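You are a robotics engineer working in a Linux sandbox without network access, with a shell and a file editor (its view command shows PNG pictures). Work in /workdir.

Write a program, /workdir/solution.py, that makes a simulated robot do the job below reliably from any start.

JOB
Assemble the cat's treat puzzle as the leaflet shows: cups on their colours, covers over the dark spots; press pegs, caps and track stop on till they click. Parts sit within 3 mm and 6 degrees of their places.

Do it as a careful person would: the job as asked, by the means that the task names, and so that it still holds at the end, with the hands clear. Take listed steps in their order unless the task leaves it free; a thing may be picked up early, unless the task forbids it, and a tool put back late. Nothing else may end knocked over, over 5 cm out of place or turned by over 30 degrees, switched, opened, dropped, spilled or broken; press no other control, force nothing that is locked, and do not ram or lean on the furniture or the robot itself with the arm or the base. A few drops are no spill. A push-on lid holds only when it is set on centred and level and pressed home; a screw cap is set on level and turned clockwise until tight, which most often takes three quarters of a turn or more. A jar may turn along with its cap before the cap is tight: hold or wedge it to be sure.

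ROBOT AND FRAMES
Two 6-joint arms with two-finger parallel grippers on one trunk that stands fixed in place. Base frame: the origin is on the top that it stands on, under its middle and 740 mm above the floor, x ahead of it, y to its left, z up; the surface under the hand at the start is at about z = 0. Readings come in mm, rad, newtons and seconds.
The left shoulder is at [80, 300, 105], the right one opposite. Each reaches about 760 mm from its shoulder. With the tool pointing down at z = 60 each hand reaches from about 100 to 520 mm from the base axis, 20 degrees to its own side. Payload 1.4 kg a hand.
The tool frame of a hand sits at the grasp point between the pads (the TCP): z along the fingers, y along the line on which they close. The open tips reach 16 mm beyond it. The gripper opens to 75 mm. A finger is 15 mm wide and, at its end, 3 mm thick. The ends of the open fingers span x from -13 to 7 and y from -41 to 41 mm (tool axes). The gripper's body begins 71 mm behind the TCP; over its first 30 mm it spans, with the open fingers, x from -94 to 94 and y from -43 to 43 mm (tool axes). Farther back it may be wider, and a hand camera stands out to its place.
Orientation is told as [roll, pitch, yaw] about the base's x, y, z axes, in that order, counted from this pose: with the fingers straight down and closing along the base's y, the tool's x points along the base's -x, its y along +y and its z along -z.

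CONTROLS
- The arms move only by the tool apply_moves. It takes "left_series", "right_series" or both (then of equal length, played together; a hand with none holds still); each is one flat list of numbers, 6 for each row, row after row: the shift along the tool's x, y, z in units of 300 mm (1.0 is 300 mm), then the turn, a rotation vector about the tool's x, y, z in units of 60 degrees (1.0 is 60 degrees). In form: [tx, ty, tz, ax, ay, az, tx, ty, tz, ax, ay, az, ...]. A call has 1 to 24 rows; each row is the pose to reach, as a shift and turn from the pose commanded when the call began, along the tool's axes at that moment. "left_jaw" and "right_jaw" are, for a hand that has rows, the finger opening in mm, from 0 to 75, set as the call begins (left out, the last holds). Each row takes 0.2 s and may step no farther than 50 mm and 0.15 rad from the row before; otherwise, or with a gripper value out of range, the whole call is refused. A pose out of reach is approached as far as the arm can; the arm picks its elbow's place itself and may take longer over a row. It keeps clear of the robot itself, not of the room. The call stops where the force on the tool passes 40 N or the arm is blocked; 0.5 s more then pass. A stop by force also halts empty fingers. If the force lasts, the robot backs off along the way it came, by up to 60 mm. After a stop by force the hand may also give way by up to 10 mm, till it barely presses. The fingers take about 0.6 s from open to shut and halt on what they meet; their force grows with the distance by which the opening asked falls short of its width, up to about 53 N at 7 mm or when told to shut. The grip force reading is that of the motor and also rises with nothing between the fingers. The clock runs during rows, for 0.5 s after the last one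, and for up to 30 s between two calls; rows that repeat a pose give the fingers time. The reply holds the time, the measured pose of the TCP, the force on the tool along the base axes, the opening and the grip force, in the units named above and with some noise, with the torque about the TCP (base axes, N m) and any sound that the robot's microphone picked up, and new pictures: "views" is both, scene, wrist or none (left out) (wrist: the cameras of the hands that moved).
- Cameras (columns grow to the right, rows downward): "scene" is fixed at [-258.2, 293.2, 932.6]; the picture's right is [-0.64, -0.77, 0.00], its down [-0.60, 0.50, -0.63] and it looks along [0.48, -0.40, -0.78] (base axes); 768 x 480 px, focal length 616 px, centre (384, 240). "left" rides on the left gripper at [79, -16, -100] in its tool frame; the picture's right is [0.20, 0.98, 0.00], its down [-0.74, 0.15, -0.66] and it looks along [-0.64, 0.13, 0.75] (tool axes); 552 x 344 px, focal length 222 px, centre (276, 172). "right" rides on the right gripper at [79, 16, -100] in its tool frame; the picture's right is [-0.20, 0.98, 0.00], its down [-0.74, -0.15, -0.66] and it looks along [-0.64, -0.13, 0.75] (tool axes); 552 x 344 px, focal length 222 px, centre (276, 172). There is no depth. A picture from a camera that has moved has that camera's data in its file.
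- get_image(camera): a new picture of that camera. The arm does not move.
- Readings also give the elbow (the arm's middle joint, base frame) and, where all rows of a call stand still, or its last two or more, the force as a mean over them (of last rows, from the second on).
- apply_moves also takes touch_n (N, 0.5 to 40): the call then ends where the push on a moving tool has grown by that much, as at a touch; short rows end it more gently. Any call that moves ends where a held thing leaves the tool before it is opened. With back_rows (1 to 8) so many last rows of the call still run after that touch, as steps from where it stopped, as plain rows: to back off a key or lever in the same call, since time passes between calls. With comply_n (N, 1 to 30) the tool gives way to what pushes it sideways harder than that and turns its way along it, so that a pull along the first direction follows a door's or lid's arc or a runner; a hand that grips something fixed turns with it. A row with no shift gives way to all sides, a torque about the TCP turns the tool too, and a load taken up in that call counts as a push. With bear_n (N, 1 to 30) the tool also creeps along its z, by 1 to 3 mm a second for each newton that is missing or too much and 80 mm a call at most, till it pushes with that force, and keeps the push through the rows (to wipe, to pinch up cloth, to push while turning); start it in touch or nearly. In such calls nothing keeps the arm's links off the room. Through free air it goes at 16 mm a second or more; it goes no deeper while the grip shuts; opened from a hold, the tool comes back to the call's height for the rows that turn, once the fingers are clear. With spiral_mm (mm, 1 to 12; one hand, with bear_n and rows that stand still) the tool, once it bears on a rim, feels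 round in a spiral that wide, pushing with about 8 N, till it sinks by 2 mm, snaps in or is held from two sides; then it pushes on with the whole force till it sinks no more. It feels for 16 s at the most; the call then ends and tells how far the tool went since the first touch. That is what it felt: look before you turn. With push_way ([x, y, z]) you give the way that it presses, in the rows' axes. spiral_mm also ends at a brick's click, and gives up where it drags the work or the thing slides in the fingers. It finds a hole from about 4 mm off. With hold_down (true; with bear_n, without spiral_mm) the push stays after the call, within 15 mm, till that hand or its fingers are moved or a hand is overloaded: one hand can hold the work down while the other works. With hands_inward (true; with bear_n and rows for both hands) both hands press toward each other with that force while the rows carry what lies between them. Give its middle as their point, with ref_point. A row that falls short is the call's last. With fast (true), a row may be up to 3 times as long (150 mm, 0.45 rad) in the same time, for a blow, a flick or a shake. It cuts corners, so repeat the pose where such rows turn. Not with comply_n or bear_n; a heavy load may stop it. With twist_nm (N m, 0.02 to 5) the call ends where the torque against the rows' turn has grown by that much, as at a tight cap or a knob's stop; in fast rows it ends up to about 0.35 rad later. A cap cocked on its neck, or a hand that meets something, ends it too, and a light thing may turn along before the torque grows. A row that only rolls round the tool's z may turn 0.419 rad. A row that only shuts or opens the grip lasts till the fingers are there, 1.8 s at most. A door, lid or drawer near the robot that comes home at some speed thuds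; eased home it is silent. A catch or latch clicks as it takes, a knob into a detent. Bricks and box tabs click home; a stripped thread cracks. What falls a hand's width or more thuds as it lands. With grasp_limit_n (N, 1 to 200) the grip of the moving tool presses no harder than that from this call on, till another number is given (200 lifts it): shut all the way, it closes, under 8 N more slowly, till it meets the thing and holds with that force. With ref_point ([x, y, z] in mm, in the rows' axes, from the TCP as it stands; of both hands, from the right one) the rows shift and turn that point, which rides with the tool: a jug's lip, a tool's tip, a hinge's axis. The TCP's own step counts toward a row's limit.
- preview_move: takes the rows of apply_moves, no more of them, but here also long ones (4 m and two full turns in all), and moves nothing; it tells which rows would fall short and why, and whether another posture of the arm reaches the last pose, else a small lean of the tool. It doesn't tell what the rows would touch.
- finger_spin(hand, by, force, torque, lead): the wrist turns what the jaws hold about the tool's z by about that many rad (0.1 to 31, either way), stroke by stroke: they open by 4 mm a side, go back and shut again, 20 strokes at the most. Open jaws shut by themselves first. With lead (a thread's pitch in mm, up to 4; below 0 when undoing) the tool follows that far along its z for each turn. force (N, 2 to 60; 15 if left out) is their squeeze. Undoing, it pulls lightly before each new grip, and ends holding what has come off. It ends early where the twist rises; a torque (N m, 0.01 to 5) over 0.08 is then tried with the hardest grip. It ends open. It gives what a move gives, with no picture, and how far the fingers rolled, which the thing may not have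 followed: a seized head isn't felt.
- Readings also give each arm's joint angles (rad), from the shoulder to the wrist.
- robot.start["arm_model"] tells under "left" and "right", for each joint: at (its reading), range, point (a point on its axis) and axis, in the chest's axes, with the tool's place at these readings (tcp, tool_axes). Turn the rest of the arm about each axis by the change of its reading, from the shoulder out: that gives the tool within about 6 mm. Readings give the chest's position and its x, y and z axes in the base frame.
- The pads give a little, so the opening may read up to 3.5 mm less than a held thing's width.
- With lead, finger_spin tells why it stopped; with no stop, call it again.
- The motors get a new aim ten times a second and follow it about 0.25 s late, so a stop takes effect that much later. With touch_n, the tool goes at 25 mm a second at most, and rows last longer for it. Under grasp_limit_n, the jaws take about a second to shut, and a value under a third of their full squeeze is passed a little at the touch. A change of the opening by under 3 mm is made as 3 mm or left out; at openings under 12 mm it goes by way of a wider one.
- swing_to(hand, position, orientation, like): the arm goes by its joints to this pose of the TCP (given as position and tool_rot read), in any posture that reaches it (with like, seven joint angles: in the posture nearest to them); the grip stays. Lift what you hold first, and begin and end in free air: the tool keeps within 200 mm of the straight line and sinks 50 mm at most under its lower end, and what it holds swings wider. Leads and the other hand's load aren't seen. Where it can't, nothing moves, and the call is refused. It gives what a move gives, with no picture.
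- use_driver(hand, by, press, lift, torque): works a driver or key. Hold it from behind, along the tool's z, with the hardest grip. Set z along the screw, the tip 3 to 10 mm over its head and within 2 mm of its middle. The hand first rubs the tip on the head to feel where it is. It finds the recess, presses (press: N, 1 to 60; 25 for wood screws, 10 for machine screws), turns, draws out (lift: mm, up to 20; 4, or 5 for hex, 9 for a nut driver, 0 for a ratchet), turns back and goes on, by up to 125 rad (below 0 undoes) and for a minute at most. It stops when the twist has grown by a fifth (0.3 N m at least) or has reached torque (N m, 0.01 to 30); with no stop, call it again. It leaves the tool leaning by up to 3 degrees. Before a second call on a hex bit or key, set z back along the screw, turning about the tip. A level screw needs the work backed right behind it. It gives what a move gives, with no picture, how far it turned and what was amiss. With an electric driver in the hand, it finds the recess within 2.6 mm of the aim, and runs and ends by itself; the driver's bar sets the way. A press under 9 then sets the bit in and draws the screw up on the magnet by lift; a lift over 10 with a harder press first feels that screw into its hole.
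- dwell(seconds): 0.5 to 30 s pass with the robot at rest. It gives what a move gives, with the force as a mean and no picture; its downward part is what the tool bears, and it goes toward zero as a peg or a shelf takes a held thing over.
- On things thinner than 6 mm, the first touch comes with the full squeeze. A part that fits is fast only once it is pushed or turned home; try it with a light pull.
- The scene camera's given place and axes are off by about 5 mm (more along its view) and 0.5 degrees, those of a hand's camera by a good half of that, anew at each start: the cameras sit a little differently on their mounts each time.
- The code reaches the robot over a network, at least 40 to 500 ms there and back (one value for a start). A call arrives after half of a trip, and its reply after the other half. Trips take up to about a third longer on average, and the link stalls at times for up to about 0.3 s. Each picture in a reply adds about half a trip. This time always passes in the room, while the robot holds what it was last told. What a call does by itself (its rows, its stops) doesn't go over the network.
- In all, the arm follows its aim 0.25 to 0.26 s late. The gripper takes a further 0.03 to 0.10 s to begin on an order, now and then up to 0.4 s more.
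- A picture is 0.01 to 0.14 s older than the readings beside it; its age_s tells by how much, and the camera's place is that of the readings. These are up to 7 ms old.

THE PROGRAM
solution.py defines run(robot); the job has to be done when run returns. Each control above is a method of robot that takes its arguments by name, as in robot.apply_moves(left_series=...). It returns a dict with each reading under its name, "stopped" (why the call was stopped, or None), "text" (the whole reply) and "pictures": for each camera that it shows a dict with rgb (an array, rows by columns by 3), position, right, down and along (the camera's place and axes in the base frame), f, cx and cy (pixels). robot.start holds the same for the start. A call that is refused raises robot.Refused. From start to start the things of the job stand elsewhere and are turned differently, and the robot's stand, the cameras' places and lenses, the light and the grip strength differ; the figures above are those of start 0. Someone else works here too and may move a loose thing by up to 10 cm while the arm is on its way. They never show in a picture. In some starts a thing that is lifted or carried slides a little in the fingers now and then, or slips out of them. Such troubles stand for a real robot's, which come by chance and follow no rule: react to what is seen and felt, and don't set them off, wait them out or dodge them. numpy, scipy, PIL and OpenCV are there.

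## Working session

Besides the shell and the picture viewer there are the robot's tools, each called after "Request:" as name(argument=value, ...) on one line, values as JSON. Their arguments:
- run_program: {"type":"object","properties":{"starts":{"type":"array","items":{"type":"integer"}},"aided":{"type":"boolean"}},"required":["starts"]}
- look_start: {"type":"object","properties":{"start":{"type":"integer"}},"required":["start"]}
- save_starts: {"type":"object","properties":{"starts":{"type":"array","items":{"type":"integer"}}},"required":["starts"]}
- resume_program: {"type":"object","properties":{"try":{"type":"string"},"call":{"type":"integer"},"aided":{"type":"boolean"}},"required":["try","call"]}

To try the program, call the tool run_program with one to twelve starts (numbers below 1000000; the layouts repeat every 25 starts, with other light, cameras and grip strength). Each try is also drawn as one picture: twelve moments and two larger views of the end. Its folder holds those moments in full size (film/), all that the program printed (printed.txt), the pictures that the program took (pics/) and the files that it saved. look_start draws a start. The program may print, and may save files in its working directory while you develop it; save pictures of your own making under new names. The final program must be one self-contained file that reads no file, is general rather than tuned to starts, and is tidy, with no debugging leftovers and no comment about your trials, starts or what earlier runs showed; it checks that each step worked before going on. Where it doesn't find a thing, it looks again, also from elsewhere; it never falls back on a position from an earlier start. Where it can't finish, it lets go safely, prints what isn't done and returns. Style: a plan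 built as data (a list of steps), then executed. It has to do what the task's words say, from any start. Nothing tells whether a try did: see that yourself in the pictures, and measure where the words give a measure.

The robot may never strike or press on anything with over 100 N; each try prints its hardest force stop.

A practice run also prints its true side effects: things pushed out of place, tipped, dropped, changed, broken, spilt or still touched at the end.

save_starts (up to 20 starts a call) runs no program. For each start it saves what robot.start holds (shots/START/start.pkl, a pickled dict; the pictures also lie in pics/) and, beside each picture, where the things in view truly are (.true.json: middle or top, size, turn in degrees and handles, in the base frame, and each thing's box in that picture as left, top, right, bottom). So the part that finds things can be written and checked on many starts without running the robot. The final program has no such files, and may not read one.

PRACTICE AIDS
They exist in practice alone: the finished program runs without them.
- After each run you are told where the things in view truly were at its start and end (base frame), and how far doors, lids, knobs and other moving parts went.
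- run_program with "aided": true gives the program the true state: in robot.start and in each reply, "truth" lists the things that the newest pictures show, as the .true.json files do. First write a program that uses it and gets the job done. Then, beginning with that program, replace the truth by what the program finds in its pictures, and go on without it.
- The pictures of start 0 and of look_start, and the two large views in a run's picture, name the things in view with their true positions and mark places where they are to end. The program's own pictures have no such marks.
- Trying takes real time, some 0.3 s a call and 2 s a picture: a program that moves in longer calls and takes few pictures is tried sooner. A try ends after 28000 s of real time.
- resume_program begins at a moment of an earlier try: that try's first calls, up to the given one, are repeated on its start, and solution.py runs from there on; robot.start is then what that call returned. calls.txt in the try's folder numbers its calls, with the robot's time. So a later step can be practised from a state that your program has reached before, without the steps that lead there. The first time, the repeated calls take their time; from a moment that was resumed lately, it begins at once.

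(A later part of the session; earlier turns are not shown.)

```bash
cd /workdir; ls; wc -l src/*.py; cat dev_stub.py; cat drop_stub.py; cat build.py
```

```text
build.py
dev_stub.py
drop_stub.py
exp
pics
runs
shots
solution.py
solution_v5.py
src
src_v1
src_v2
src_v3
src_v4
src_v5
start0
tmp
   356 src/arm.py
    97 src/debug.py
    66 src/find.py
   216 src/fitting.py
   194 src/handle.py
   248 src/job.py
   118 src/kin.py
    64 src/models.py
   178 src/plan.py
   169 src/room.py
   250 src/see.py
   173 src/spot.py
   151 src/survey.py
   177 src/world.py
  2457 total
import sys; sys.path.insert(0,'/workdir/src')
import debug, job
run=job.run
import sys; sys.path.insert(0,'/workdir/src')
import debug, job, os
from job import *
from debug import dbg
start=int(os.getcwd().split('start')[-1]); rng=np.random.default_rng(start)
todo={f'slider {rng.integers(1,4)}','track stop',f'cover {rng.integers(1,3)}',f'cap {rng.integers(1,3)}',f'peg {rng.integers(1,4)}',f'peg {rng.integers(5,8)}',['red','yellow','green','blue'][rng.integers(4)]+' cup'}
job.ATTEMPTS=6
cur=[None]; hover=Fitter.hover; do=Job.do
def hover2(self,goal,offset,room):
    H=self.hands; arm=H.arm
    if cur[0] in todo:
        todo.discard(cur[0])
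        if not arm.synced: arm.sync()
        path=room.route(Hull(arm.hand,arm.opening,H.held_bodies()),arm.q,self.gauge.joints(arm.hand,self.tool_for(goal,offset)))
        if path is not None:
            at=(inv(self.gauge.board())@self.gauge.tool(arm.hand,path)@H.held@np.r_[H.part.points.mean(0),1])[:,:3]
            k=rng.choice(np.flatnonzero((np.abs(at[:,:2])<(185,105)).all(1)))
            arm.follow(path[:k+1]); arm.follow(path[k:k+2],jaw=H.width+25,rest=2); arm.follow(path[k:k+1],jaw=0,rest=3)
            dbg('INJECT',cur[0],at[k]); H.check_hold()
    return hover(self,goal,offset,room)
def do2(self,name,*a):
    cur[0]=name
    if name in failed: return True
    if not do(self,name,*a):
        failed.add(name); dbg('FAILED',name); self.world.parts=[p for p in self.world.parts if not p.lost and (p.mounted or p.failures<5)]
        self.refuted+= [p.middle() for p in self.world.parts if p.lost]
    return True
failed=set()
Fitter.hover=hover2; Job.do=do2
import builtins
job.print=lambda *a: None
def run(robot):
    job.run(robot); print('failed',failed)
"build.py [out]: concatenate src into one file"
import re,sys,ast
names='kin see models arm find world spot room plan handle survey fitting job'.split()
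body=[]
for n in names:
    for l in open(f'/workdir/src/{n}.py').read().split('\n'):
        if l.endswith('#D') or re.match(r'(from \w[\w.]* import|import )',l): continue
        body.append(l)
    body.append('')
head=open('/workdir/src/head.txt').read()
text=head+'\n'.join(body)
text=re.sub(r'\n+# -{20,}','\n\n\n# '+'-'*64,text); text=re.sub(r'\n{4,}','\n\n\n',text).rstrip()+'\n'
tree=ast.parse(text); assert 'dbg' not in text
defs=[n.name for n in ast.walk(tree) if isinstance(n,(ast.FunctionDef,ast.ClassDef))]+[t.id for n in tree.body if isinstance(n,ast.Assign) for t in n.targets if isinstance(t,ast.Name)]
print('unused:',[d for d in defs if len(re.findall(r'\b%s\b'%d,text))<2],'lines',text.count('\n'),'longest',max(map(len,text.split('\n'))))
open(sys.argv[1] if len(sys.argv)>1 else '/workdir/solution.py','w').write(text)
```

```bash
cd /workdir; python build.py /tmp/x.py; cat src/job.py src/spot.py src/plan.py
```

```text
unused: ['run'] lines 2336 longest 173
from fitting import *

# ---------------------------------------------------------------- the job
PLAN = (  # in the leaflet's order: name, colour, place on the board, the way to mount it and its measures
    [(f"slider {n + 1}", "teal", (u, TRACK, 0), Fitter.slide_in, dict(entry=29)) for n, u in enumerate((-127.6, -83, -38.4))]
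    + [("track stop", "black", (*STOP_HOLE, -14), Fitter.snap_on, dict(mouth=14, seat=3.5))]
    + [(f"cover {n + 1}", "purple", (*post, 0), Fitter.drop_in, dict(mouth=7.7, lead=8.8)) for n, post in enumerate(POSTS)]
    + [(f"cap {n + 1}", "white", (*post, 9), Fitter.snap_on, dict(mouth=7.5, seat=2.5)) for n, post in enumerate(POSTS)]
    + [(f"peg {n + 1}", "orange", (*pin, 0), Fitter.snap_on, dict(mouth=7.8, seat=3.3)) for n, pin in enumerate(PINS)]
    + [(f"{colour} cup", colour, (*well, -14), Fitter.drop_in, dict(mouth=14)) for colour, well in WELLS.items()])
ATTEMPTS = 12


def goals_of(part):
    """The first place on the board for a part of this colour."""
    return [pose(step[2]) for step in PLAN if step[1] == part.colour][:1]


class Job:
    def __init__(self, robot):
        self.world = World(robot)
        self.hands = Hands(self.world)
        self.survey, self.fitter = Survey(self.hands), Fitter(self.hands)
        self.random = np.random.default_rng(0)
        self.refuted, self.chosen, self.retake = [], None, False
        self.troubles = (Trouble, robot.Refused, ValueError)

    def best(self, options, part):
        """The cheapest option; the more often the part has failed, the more the choice varies."""
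        if not options:
            raise Trouble("there is no way to move the part")
        return min(options, key=lambda o: o[0] + 2 * min(part.failures, 4) * self.random.random())

    def find(self, colour, lost=None):
        """Search for a part of this colour, in place of one that has got lost."""
        found = self.survey.search(colour, lost.middle() if lost else self.world.gauge.board()[:3, 3], self.refuted)
        self.world.parts = [p for p in self.world.parts if p is not lost] + [found] * bool(found)
        if found is None:
            self.refuted.clear()
            raise Trouble("no such part was found")
        found.fallen, found.failures = True, max(lost.failures - 1, 0) if lost else 2
        return found

    def choose(self, colour):
        """A loose part of this colour. Whatever has got lost is searched for first."""
        if self.hands.part and self.hands.part.colour != colour:
            self.put_away()
        if self.hands.part:
            return self.hands.part
        found = [self.find(part.colour, part) for part in self.world.loose() if part.lost]
        parts = [p for p in found if p.colour == colour] or self.world.loose(colour) or [self.find(colour)]
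        return min(parts, key=lambda p: (p.failures // 2, rest_of(p.t) != UP, np.linalg.norm(p.middle() - self.hands.arm.tool[:3, 3])))

    def fit_any_way(self, part, picture, fit):
        """Fit a part anew where a fit has it: by its bare edges, in every way of lying and, on the board, propped up and in more views."""
        world = self.world

        def worth(other):
            return other.share * (other.agree > 20) * (picture.coloured(part.edges, other.t, part.colour) > 0.25)

        ways = list(ways_to_lie(world, picture, part, picture.project(carry(fit.t, part.centre)), True))
        plain = world.sight_lying(picture, part.edges, fit.pose, 8)
        others = sorted([plain] + [world.sight_lying(picture, part.edges, t, 8, 12) for t, _ in ways], key=worth, reverse=True)
        if not any(level for _, level in ways):
            return others[0] if worth(others[0]) > max(0.7, plain.share + 0.1) else plain if plain.share > fit.share + 0.1 else fit
        part.views = part.views[-2:] + [picture]
        propped = [other for start in [plain] + others[:6] for other in world.sight_propped(picture, part, part.edges, start.pose)]
        groups = ((0, [plain]), (0.04, others[:16]), (0.08, sorted(propped, key=worth)[-12:]))
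        options = [(world.bear_out(part, other, part.views), price) for price, fits in groups for other in fits]
        dbg("any way", len(part.views), "%.2f %.2f" % (options[0][0].share, max(o[0].share for o in options)))  #D
        return max(options, key=lambda o: o[0].share - o[1])[0]

    def recognise(self, part, picture):
        """Fit a loose part in a close view, and tell the ends of a round one apart."""
        middle, turns = part.middle() * (1, 1, 0), {"slider": (0, 90), "cover": (0, 180), "peg": (0, 180)}.get(part.kind, (0,))
        guesses = [pose(middle, rot(2, deg(turn))) @ pose(-middle) @ part.t for turn in turns]
        fits = [self.world.sight_lying(picture, part.shapes + part.marks, t, 8, reach) for t in guesses for reach in (22, 6)]
        fit = max(fits, key=lambda f: f.agree)
        if fit.agree > 8 and (fit.share < 0.75 or part.failures or part.fallen):
            fit = self.fit_any_way(part, picture, fit)
            fits.append(fit)  #D
        dbg_part(self, picture, part, fits, fit)  #D
        mounted = [carry(self.world.gauge.board(), p.middle()) for p in self.world.parts if p.mounted]
        taken = any(np.linalg.norm(carry(fit.pose, part.centre) - middle) < 15 for middle in mounted)
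        seen = fit.share > (0.62 if part.middle()[2] > 24 else 0.5) and picture.coloured(part.edges, fit.t, part.colour) > 0.25
        if taken or not seen or fit.agree < 20 or part.misses > 1:
            self.refuted.append(part.middle())
            part.lost = True
            raise Trouble("the part is not where it was")
        part.t = turned_to(fit.pose, part.t[:3, 1]) if part.round else fit.pose
        upset = part.kind in ("cap", "cup") and (part.fallen or rest_of(part.t) != UP)
        if (part.kind == "stop" or upset) and wrong_way_round(picture, part, fit.t):
            part.t = part.t @ pose((0, 0, part.length), rot(1, np.pi))

    def take(self, part, picks):
        """Look at the part from close by and, if it lies as was thought, pick it up in the best of these ways."""
        hands, room = self.hands, Room(self.world)
        cost, hand, tool, width, opening = self.best([(o[0] + 1.5 * (o[1] != hands.arm.hand), *o[1:]) for o in picks], part)
        hold = inv(part.t) @ tool
        dbg("take", hand, "cost %.1f" % cost, "lean %.0f roll %.0f open %.0f" % (*np.degrees(np.arcsin(tool[2, :2])), opening), part.middle(), rest_of(part.t))  #D
        hands.use(hand, room)
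        hands.go(above(tool, RISE), room, opening)
        picture = hands.look()
        self.recognise(part, picture)
        shift, turn = np.linalg.norm(untwist(inv(tool) @ part.t @ hold).reshape(2, 3), axis=1)
        clear = Room(self.world, [part]).posture_costs(Hull(hand, opening), (part.t @ hold)[None])[0] < np.inf
        if (shift < 14 and turn < 0.25) if clear else (shift < 1.5 and turn < 0.03):
            if shift > 4 or turn > 0.1:
                hands.slide(above(part.t @ hold, RISE * 0.8))
            hands.pick_up(part, hold, width, picture)

    def put_away(self, far_from=()):
        """Set the part in hand down on a free spot."""
        hands = self.hands
        transfer = Transfer(self.world, hands.part, goals_of(hands.part), far_from=far_from)
        hands.set_down(self.best([o for o in transfer.puts(hands.arm.hand, hands.held) if not o[1]], hands.part)[2], transfer.room)

    def make_room(self, part, goals):
        """Carry off a loose part that keeps the hand from this one."""
        def apart(other):
            return np.linalg.norm(other.middle() - part.middle())

        near = sorted((p for p in self.world.loose() if p is not part and apart(p) < 260), key=apart)
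        for group in [[p] for p in near] + [near]:
            if Transfer(self.world, part, goals, without=group).picks():
                for other in group:
                    picks = Transfer(self.world, other, goals_of(other)).picks()
                    if picks:
                        self.take(other, picks)
                        return self.hands.part and self.put_away([part.middle()])
        raise Trouble("there is no way to take the part")

    def fetch(self, part, goals):
        """Get a part into a hold from which it can be mounted, standing it up or handing it over by way of the table."""
        hands, transfer = self.hands, None
        for _ in range(16):
            if transfer is None or rest_of(part.t) not in transfer.rests:
                transfer = Transfer(self.world, part, goals)
            if hands.part:
                _, final, t = self.best([o for o in transfer.puts(hands.arm.hand, hands.held) if not (o[1] and self.retake)], part)
                if final:
                    return t, transfer.room
                hands.set_down(t, transfer.room)
            elif picks := transfer.picks():
                self.retake = False
                self.take(part, picks)
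            else:
                self.make_room(part, goals)
                transfer = None
        raise Trouble("no good hold was found")

    def mount(self, colour, place, way, measures):
        part = self.chosen = self.choose(colour)
        goals = course_of(pose((measures["entry"], *place[1:])), pose(place)) if "entry" in measures else [pose(place)]
        turn, room = self.fetch(part, goals)
        part.goal = goals[-1] @ turn
        way(self.fitter, part.goal, room, **measures)
        self.refuted.clear()
        return part

    def straighten(self, part, just_seen):
        """See that a slider or a cover is at its goal; if it is not, take it by its knob and bring it there."""
        hands, fitter = self.hands, self.fitter
        holds = np.concatenate([hold_of(part, YAWS, deg(lean)) for lean in (-15, 0, 15)])

        def off():
            u, v, _ = carry(part.t, part.grip) - carry(part.goal, part.grip)
            return np.hypot(u, v * (0.4 if part.kind == "slider" else 1)) > 1.8

        if just_seen and not off():
            return
        room = Room(self.world, [part])
        costs = [board_costs(room, hand, part, course_of(part.t, part.goal)[:, None] @ holds) + 3 * (hand != hands.arm.hand) for hand in HANDS]
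        _, hand, hold = self.best([(costs[n][k], HANDS[n], holds[k]) for n, k in np.argwhere(np.isfinite(costs))], part)
        hands.use(hand, room)
        hands.go(above(self.world.gauge.board() @ part.t @ hold, RISE), Room(self.world), part.width + 12)
        if not fitter.inspect(part, fitter.look()):
            raise Trouble("the part is not seen at its place")
        if off():
            hands.grasp(part, self.world.gauge.board() @ part.t, hold, part.width)
            fitter.bias = np.zeros(3)
            (fitter.slide_along if part.kind == "slider" else fitter.swing)(part.goal)
        if off():
            raise Trouble("the part is still off its place")

    def recover(self, trouble):
        """Get the hand clear after a trouble, and look for the board if that was missing."""
        hands = self.hands
        with suppress(*self.troubles):
            if hands.part and hands.part.mounted:
                hands.release(9)
            elif not hands.part:
                hands.arm.stay(2, jaw=max(hands.arm.opening, 25), grasp_limit_n=200)
            hands.slide(shifted(hands.arm.tool, UPWARD * np.clip(100 - hands.arm.tool[2, 3], 5, 45)), look=True)
            if isinstance(trouble, BoardLost):
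                self.survey.find_board_again()

    def do(self, name, colour, place, way, measures):
        """Mount the part of a step unless it is on the board, and see that it sits right; False if that keeps failing."""
        dbg_step(self, name)  #D
        for _ in range(ATTEMPTS):
            there = [p for p in self.world.parts if p.mounted and np.allclose(p.goal[:3, 3], place) and p.colour == colour]
            self.chosen = there[0] if there else None
            try:
                part = self.chosen or self.mount(colour, place, way, measures)
                if not part.round:
                    self.straighten(part, just_seen=not there)
                return True
            except self.troubles as trouble:
                print(f"{name}: {trouble}")
                dbg_trace(trouble)  #D
                dbg("TROUBLE", trouble)  #D
                self.retake = self.retake or not isinstance(trouble, Shifted)
                if self.chosen:
                    self.chosen.failures += 1
                self.recover(trouble)
        return False

    def finish(self):
        """Set down what is still in hand, and get the hands clear."""
        hands = self.hands
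        for attempt in range(7):
            try:
                if hands.part and attempt < 4:
                    self.put_away()
                elif hands.part:
                    hands.slide(shifted(hands.arm.tool, -hands.arm.tool[2, 3] * UPWARD), touch_n=10)
                    hands.release()
                return hands.travel(PARKED, Room(self.world), look=False)
            except self.troubles as trouble:
                self.recover(trouble)


def run(robot):
    robot = dbg_wrap(robot)  #D
    job, left = Job(robot), list(PLAN)
    job, left = dbg_resume(job, PLAN)  #D
    colours = [step[1] for step in PLAN]
    try:
        job.survey.take_stock({colour: colours.count(colour) for colour in (*WELLS, "teal", "purple", "orange", "black", "white")})
        while left and job.do(*left[0]):
            left.pop(0)
        left = left or [step for step in PLAN if not job.do(*step)]
    except job.troubles as trouble:
        print(trouble)
    job.finish()
    print("not done: " + ", ".join(step[0] for step in left) if left else "the puzzle is assembled")
    dbg_end(job)  #D
from world import *

# ---------------------------------------------------------------- spotting loose parts
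KIND_OF = {"teal": "slider", "black": "stop", "purple": "cover", "white": "cap", "orange": "peg", **dict.fromkeys(WELLS, "cup")}


def rod(a, b, radius):
    """A box round the line from a to b: its pose and half sizes."""
    along = unit(np.subtract(b, a) + 1e-6)
    across = unit(np.cross(along, (0.3, 0.9, 0.1)))
    return pose(np.add(a, b) / 2, np.c_[across, np.cross(along, across), along]), (radius, radius, np.linalg.norm(np.subtract(b, a)) / 2 + radius / 2)


def scenery(world, hand, q):
    """Boxes round the robot and the leaflet."""
    boxes = [rod((28, 0, 0), (-112, 0, 400), 32), rod((0, 0, 0), (0, 0, 60), 52)]
    boxes += [(t @ pose(rotation=rot(1, deg(28))) @ pose((0, 0, 150)), (7, 215, 154)) for t in world.leaflet]
    for name, base in ARM_BASE.items():
        shoulder, elbow, knuckle, tool = world.gauge.frames(name, q if name == hand else PARKED)
        boxes += [(pose((*base, 0)), (43, 106, 12)), rod((*base, 20), (*base, 110), 52), rod(shoulder, elbow, 45), rod(elbow, knuckle, 50)]
        if name != hand:
            boxes.append(rod(knuckle, tool[:3, 3], 95))
    return boxes


def behind(picture, camera, boxes):
< truncated lines 276-376 >
...e_)
        mask = colour_mask(picture, colour, (hidden | alike).astype(np.uint8)) & ~wood
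        count, labels, stats, middles = cv2.connectedComponentsWithStats(cv2.morphologyEx(mask.astype(np.uint8), cv2.MORPH_CLOSE, np.ones((3, 3), np.uint8)))
        unseen, labels = np.pad(hidden | alike, 60, constant_values=True), np.pad(labels, 60)
        for n in range(1, count):
            part = Part(KIND_OF[colour], colour)
            place = on_plane(picture, camera, middles[n], BOARD_TOP + 12)
            place = place if fallen and BOARD_TOP in world.levels_at(place) else on_plane(picture, camera, middles[n], 12)
            far, scale = np.linalg.norm(place - camera[:3, 3]), picture.f / carry(inv(camera), place)[2]
            size = stats[n, 4] / scale ** 2 / np.ptp(part.points, axis=0)[[0, 2]].prod()
            if far < 520 and camera[2, 3] - place[2] + 12 > 0.33 * far and -60 < place[0] < 725 and 0.2 < size < 4 and stats[n, 4] > 30:
                corner, pad = stats[n, :2], min(int(25 * scale), 60)
                window = np.s_[corner[1] + 60 - pad:corner[1] + 60 + stats[n, 3] + pad, corner[0] + 60 - pad:corner[0] + 60 + stats[n, 2] + pad]
                found += [part] * match_blob(world, picture, part, labels[window] == n, unseen[window], corner - pad, fallen)
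    return found


def wrong_way_round(picture, part, seen_at):
    """Whether the end of a round part that faces the camera belies its pose: one end has a dark hole, the other none."""
    hollow, rings = (part.length, ((3, 6, 9), (20.2, 20.8))) if part.kind == "cup" else (0, ((1, 2, 2.8), (6.3, 7)))
    for z, outward in ((0, -1), (part.length, 1)):
        middle, rim = [picture.project(carry(seen_at, lathe([(r, z) for r in radii], sides=16))) for radii in rings]
        if -outward * unit(carry(seen_at, (0, 0, z))) @ seen_at[:3, 2] > 0.45 and picture.at(picture.blind, rim).mean() < 0.3:
            ratio = np.median(picture.at(picture.soft, middle).sum(1)) / np.median(picture.at(picture.soft, rim).sum(1) + 1e-3)
            dbg("end", z, "ratio %.2f" % ratio)  #D
            return ratio > 0.85 if z == hollow else ratio < (0.45 if part.kind == "stop" else 0.7)
    return False


def tally(sightings, colour, others):
    """Gather the sightings of one colour into parts, the surest first, leaving out those where another part lies."""
    groups = []
    for part in sorted((p for p in sightings if p.colour == colour), key=lambda p: -p.worth):
        near = [g for g in groups if np.linalg.norm(g[0].middle() - part.middle()) < 22]
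        if near:
            near[0].append(part)
        elif all(np.linalg.norm(p.middle() - part.middle()) > (p.width + part.width) * 0.55 for p in others):
            groups.append([part])
    parts = []
    for group in groups:
        weights = np.array([(p.worth + 0.01) / p.far ** 2 for p in group])
        axes = np.array([p.t[:3, 2 if p.round else 0] for p in group])
        best = group[(((axes @ axes.T > 0.95) + np.eye(len(group)) / 9) @ weights).argmax()]
        part = Part(best.kind, colour, shifted(best.t, (np.average([p.middle() for p in group], 0, weights) - best.middle()) * (1, 1, 0)))
        part.worth, part.views = sum(p.worth for p in group), [view for p in group[:2] if p.worth > 0.2 for view in p.views]
        parts.append(part)
    return sorted(parts, key=lambda p: -p.worth)
from room import *

# ---------------------------------------------------------------- choosing holds, and stops on the table in between
PAD = np.array([-1.0, 0.0, 11.5])  # the point between the fingertips that goes on a part's grip point
FINGER_SIDE = np.array([(6, 0, 16), (-7, 0, 16), (-26, 0, -8), (5, 0, -8)])  # a finger's end as seen along the line of closing
YAWS = deg(np.arange(0, 360, 15))
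LEANS = (-53, -45, -30, -15, 0, 15, 30, 37, 45)
BETWEEN = (np.arange(24)[:, None] - np.arange(24)) % 24
REGRASP = 14.0
UP, SIDE, OVER = range(3)


def fingertips(opening):
    """The corners of the open fingertips in the tool's frame."""
    return block((6.2, -7.3), (-opening / 2 - 1.5, opening / 2 + 1.5), (16,))


def hold_of(part, yaw, lean):
    """The tool's pose in the part's frame. From above, a peg is held low down, where it is hardly tapered."""
    axes = tool_axes(yaw, lean)
    return pose(part.grip - (0, 0, 6 * (part.kind == "peg" and abs(lean) < deg(40))) - axes @ PAD, axes)


def course_of(start, goal):
    """Poses along the straight way from one pose to another."""
    way = (start - goal)[:3, 3]
    return np.array([start] + [shifted(goal, share * way) for share in np.linspace(1, 0, int(np.linalg.norm(way) / 25) + 2)[1:]])


def board_costs(room, hand, part, course):
    """The cost of holds along a course of tool poses in the board's frame; at a price, a hold may serve for its beginning only."""
    costs = np.maximum.accumulate([room.posture_costs(Hull(hand, part.width + 9), room.gauge.board() @ tools) for tools in course])
    leans, along = np.arccos(np.clip(-course[0][:, 2, 2], -1, 1)), course[0][:, 0, 0]
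    costs = np.maximum(costs[:2].max(0), np.minimum(costs, 24).mean(0)) + (leans / 0.13) ** 2
    return costs + (part.kind == "cover") * (2 * along ** 2 + 3 * ramp(along, 0, 1))


def rest_of(t):
    return UP if t[2, 2] > 0.7 else OVER if t[2, 2] < -0.7 else SIDE


def turned_to(t, direction):
    """A round part's pose, turned about its axis till its y axis lies nearest to that direction."""
    x, y, _ = t[:3, :3].T @ direction
    return t @ pose(rotation=rot(2, np.arctan2(-x, y)))


class Transfer:
    """The cheapest way for a part from where it lies to its poses on the board, over free spots where it is taken anew.

    A mode is a way of resting (the part's tilt) together with a lean of the tool."""

    def __init__(self, world, part, goals, without=(), far_from=()):
        self.world, self.part, self.goals = world, part, goals
        self.room = Room(world, [part, *without], caution=1 + min(part.failures, 5))
        self.hulls = {hand: Hull(hand, part.width + 14) for hand in HANDS}
        self.tilts = {UP: (0,), SIDE: (0, 90, -90), OVER: (0, 90, -90, 180)}[max(rest_of(part.t), SIDE * (part.failures > 0)) * part.round]
        self.modes = [(tilt, lean) for tilt in self.tilts for lean in LEANS]
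        tilts, leans = np.array(self.modes).T
        self.rests = np.abs(tilts) // 90
        misfit = np.abs(wrap(deg((leans - tilts)[:, None] - (leans - tilts))))
        links = np.where(misfit < deg(9), misfit * 25, np.inf)
        self.turnable = np.where((self.rests[:, None] != SIDE) | (np.arange(24) == 0), 0, np.inf)
        self.spots = self.free_spots(far_from)
        costs = self.costs_at(self.spots)
        last = np.full((2, len(self.modes), 24), np.inf)
        for n, hand in enumerate(HANDS):
            for m, lean in enumerate(LEANS):
                if abs(lean) <= 30:
                    last[n, m] = self.goal_costs(hand, hold_of(part, YAWS, deg(lean)))
        last = last.reshape(2, len(self.modes), part.symmetry, -1).min(2)
        self.holding = last = np.tile(last, part.symmetry)
        for _ in range(3):
            picks = (costs[..., None] + (self.holding + self.turnable)[:, None][..., BETWEEN]).min((0, 3))
            self.lying = REGRASP + np.stack([picks[:, self.rests == rest].min(1, initial=np.inf) for rest in range(3)], 1)
            if part.round:
                self.lying[:, ::2] = self.lying[:, ::2].min(-1, keepdims=True)
            puts = (costs[..., None] + self.lying[:, self.rests][..., BETWEEN]).min((1, 3)) + self.turnable
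            self.holding = np.minimum(last, (links[..., None] + puts[:, None]).min(2))

    def free_spots(self, far_from):
        """Up to 28 places on the table, roomy ones first, spread over both arms' reach."""
        grid = np.stack(np.meshgrid(np.arange(120, 560, 20.0), self.world.gauge.x[-2] + np.arange(-540, 541, 20.0)), -1).reshape(-1, 2)
        free = cv2.distanceTransform((self.room.maps[0] == 0).astype(np.uint8), cv2.DIST_L2, 5) * Room.CELL
        space = free[tuple(np.round((grid - Room.LOW) / Room.CELL).astype(int).T)]
        reach = np.min([np.linalg.norm(grid - base, axis=1) for base in ARM_BASE.values()], 0)
        worth = np.minimum(space, 110) - 0.1 * np.abs(reach - 290)
        spots = []
        for k in np.argsort(-worth):
            apart = all(np.linalg.norm(grid[k] - s) > 65 for s in spots) and all(np.linalg.norm(grid[k] - p[:2]) > 250 for p in far_from)
            if space[k] > np.linalg.norm((self.part.points - self.part.grip)[:, :2], axis=1).max() + 24 and apart and len(spots) < 28:
                spots.append(grid[k])
        return np.array(spots)

    def tools_at(self, places, turn=0.0, level=0.0):
        """Tool poses for each place, mode and yaw."""
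        return np.stack([self.part.resting(places[:, None], turn + YAWS + np.pi * (tilt < 0), deg(tilt), level) @ hold_of(self.part, 0, deg(lean - tilt))
                         for tilt, lean in self.modes], 1)

    def costs_at(self, places, turn=0.0, level=0.0):
        tools = self.tools_at(places, turn, level)
        costs = np.array([self.room.posture_costs(self.hulls[hand], tools.reshape(-1, 4, 4)) for hand in HANDS])
        return costs.reshape(2, *tools.shape[:3]) + (np.array(self.modes)[:, 1:] / 30) ** 2

    def goal_costs(self, hand, holds, turn=np.eye(4)):
        return board_costs(self.room, hand, self.part, [goal @ turn @ holds for goal in self.goals])

    def picks(self):
        """The ways to take the part: cost, hand, tool pose, the width between the fingers and their opening beforehand."""
        part, rest = self.part, rest_of(self.part.t)
        turn = np.arctan2(*part.t[1::-1, 2 if rest == SIDE else 0])
        place = carry(part.t, part.grip)[None]
        level = max(place[0, 2] - carry(part.resting(place[0], 0, deg(90 * rest)), part.grip)[2], carry(part.t, part.points)[:, 2].min())
        after = self.holding + self.turnable
        after = after.min(-1, keepdims=True) if part.round and rest != SIDE else after
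        costs = self.costs_at(place, turn, level)[:, 0] + after + np.where(self.rests == rest, 0, np.inf)[:, None]
        tools = self.tools_at(place, turn, level)[0]
        options = [(costs[n, m, k], HANDS[n], tools[m, k], part.width, part.width + 14) for n, m, k in np.argwhere(np.isfinite(costs))]
        later = self.lying[:, rest * part.round].min() + 1.5 * REGRASP
        if part.failures > 2 or all(option[0] > later for option in options):
            options += self.awkward_picks(turn, later)
        return options

    def awkward_grips(self):
        """Where else the fingers can close on the part: the point, the yaws, the width, the spare opening and a cost."""
        part, rest = self.part, rest_of(self.part.t)
        grips = [(part.grip, YAWS if part.round or rest == UP else deg([0, 180]), part.width, spare, 0) for spare in (9, 14)]
        if rest == OVER and not part.round:
            grips = [(part.grip * (1, 1, 0) + (0, 0, 5), deg([0, 180]), np.ptp(part.points[:, 1]), 12, 0)]
        if rest == SIDE and part.round:
            grips = [((0, 0, along * part.length), deg([skew, -skew, 180 + skew, 180 - skew]), part.width, spare + 0.35 * skew, (skew / 15) ** 2 + 20 * abs(along - 0.5))
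                     for along in (0.2, 0.35, 0.5, 0.65, 0.8) for skew in (0, 12, 24, 36, 45) for spare in (9, 14)]
            grips += [((0, 0, part.length / 2), deg([90 + skew, 90 - skew, skew - 90, -skew - 90]), part.length + 2, 9 + 0.3 * min(skew, 20), REGRASP / 2 + (skew / 12) ** 2)
                      for skew in (0, 10, 20, 30, 40)]
        return grips

    def awkward_picks(self, turn, later):
        """Holds that serve only to bring the part to a better place or to turn it up. In a well, the hand keeps toward its middle."""
        part, board = self.part, self.world.gauge.board()
        level = carry(part.t, part.points)[:, 2].min()
        well = min((carry(board, (*place, 0)) for place in WELLS.values()), key=lambda place: np.linalg.norm(place - part.middle()))
        in_well = np.linalg.norm(well - part.middle()) < 20 and level < BOARD_TOP - 5
        for point, yaws, width, spare, cost in self.awkward_grips():
            for inward in (0, 2.5, 5)[:3 if in_well else 1]:
                yaw, lean, roll = block(yaws, np.arange(-52, 46, 8), (-21, -14, -7, 0, 7, 14, 21)).T
                axes = tool_axes(turn + yaw, deg(lean)) @ rot(0, deg(roll))
                aside = inward * unit((well - carry(part.t, point)) * (1, 1, 0))
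                tools = pose(carry(part.t, point) + aside - axes @ PAD, axes)
                lift = np.maximum(level + 0.3 - carry(tools, fingertips(width + spare))[..., 2].min(1), 0)
                tools = above(tools, lift[:, None])
                fits = (lift < 3) & (np.abs(axes[:, :, 1] @ aside) < spare / 2 - 1.5)
                costs = later + cost + inward + (lean / 30) ** 2 + (roll / 8) ** 2 + max(14 - spare, 0) / 3
                if not part.round:
                    costs += 15 * (1 + axes[:, :, 2] @ part.t[:3, 2])
                    fits &= (width > part.width) | (carry(inv(part.t) @ tools, FINGER_SIDE)[..., 2].min(1) > part.grip[2] - 10.5)
                for hand in HANDS:
                    total = costs[fits] + self.room.posture_costs(Hull(hand, width + spare), tools[fits])
                    yield from [(total[k], hand, tools[fits][k], width, width + spare) for k in np.argsort(total)[:4] if np.isfinite(total[k])]

    def puts(self, hand, held):
        """Where to bring a part with the pose `held` in the tool's frame: cost, whether it is the goal, turn or pose."""
        part, hold = self.part, inv(held)
        turns = pose(rotation=rot(2, np.arange(part.symmetry) * 2 * np.pi / part.symmetry))
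        options = [(cost, True, turn) for cost, turn in zip(self.goal_costs(hand, hold, turns), turns)]
        ways = [(part.resting(self.spots[:, None], YAWS + np.pi * (tilt < 0), deg(tilt + off)), self.lying[:, abs(tilt) // 90].ravel() + abs(off) / 2)
                for tilt in self.tilts for off in ((0, -4, 4, -8, 8) if part.round else (0,))]
        for lean in (0,) if part.round else (0, -50, -35, 30, 42):
            hanging = tool_axes(YAWS, deg(lean)) @ held[:3, :3]
            lowest = (np.r_[part.points, carry(hold, block((-8, 7), (0,), (19,)))] @ hanging[0, 2]).min()
            places = np.c_[self.spots, np.full(len(self.spots), -lowest)][:, None] - hanging @ part.grip * (1, 1, 0)
            ways.append((pose(places, hanging), 6 * REGRASP + 40 * (1 - hanging[0, 2, 2]) * (not part.round)))
        for poses, later in ways:
            poses = poses.reshape(-1, 4, 4)
            tools = poses @ hold
            costs = self.room.posture_costs(self.hulls[hand], tools) + later
            costs += np.linalg.norm(tools[:, :2, 3] - self.world.arms[hand].tool[:2, 3], axis=1) / 250
            options += [(costs[k], False, poses[k]) for k in np.argsort(costs)[:6]]
        return [o for o in options if np.isfinite(o[0])]
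```

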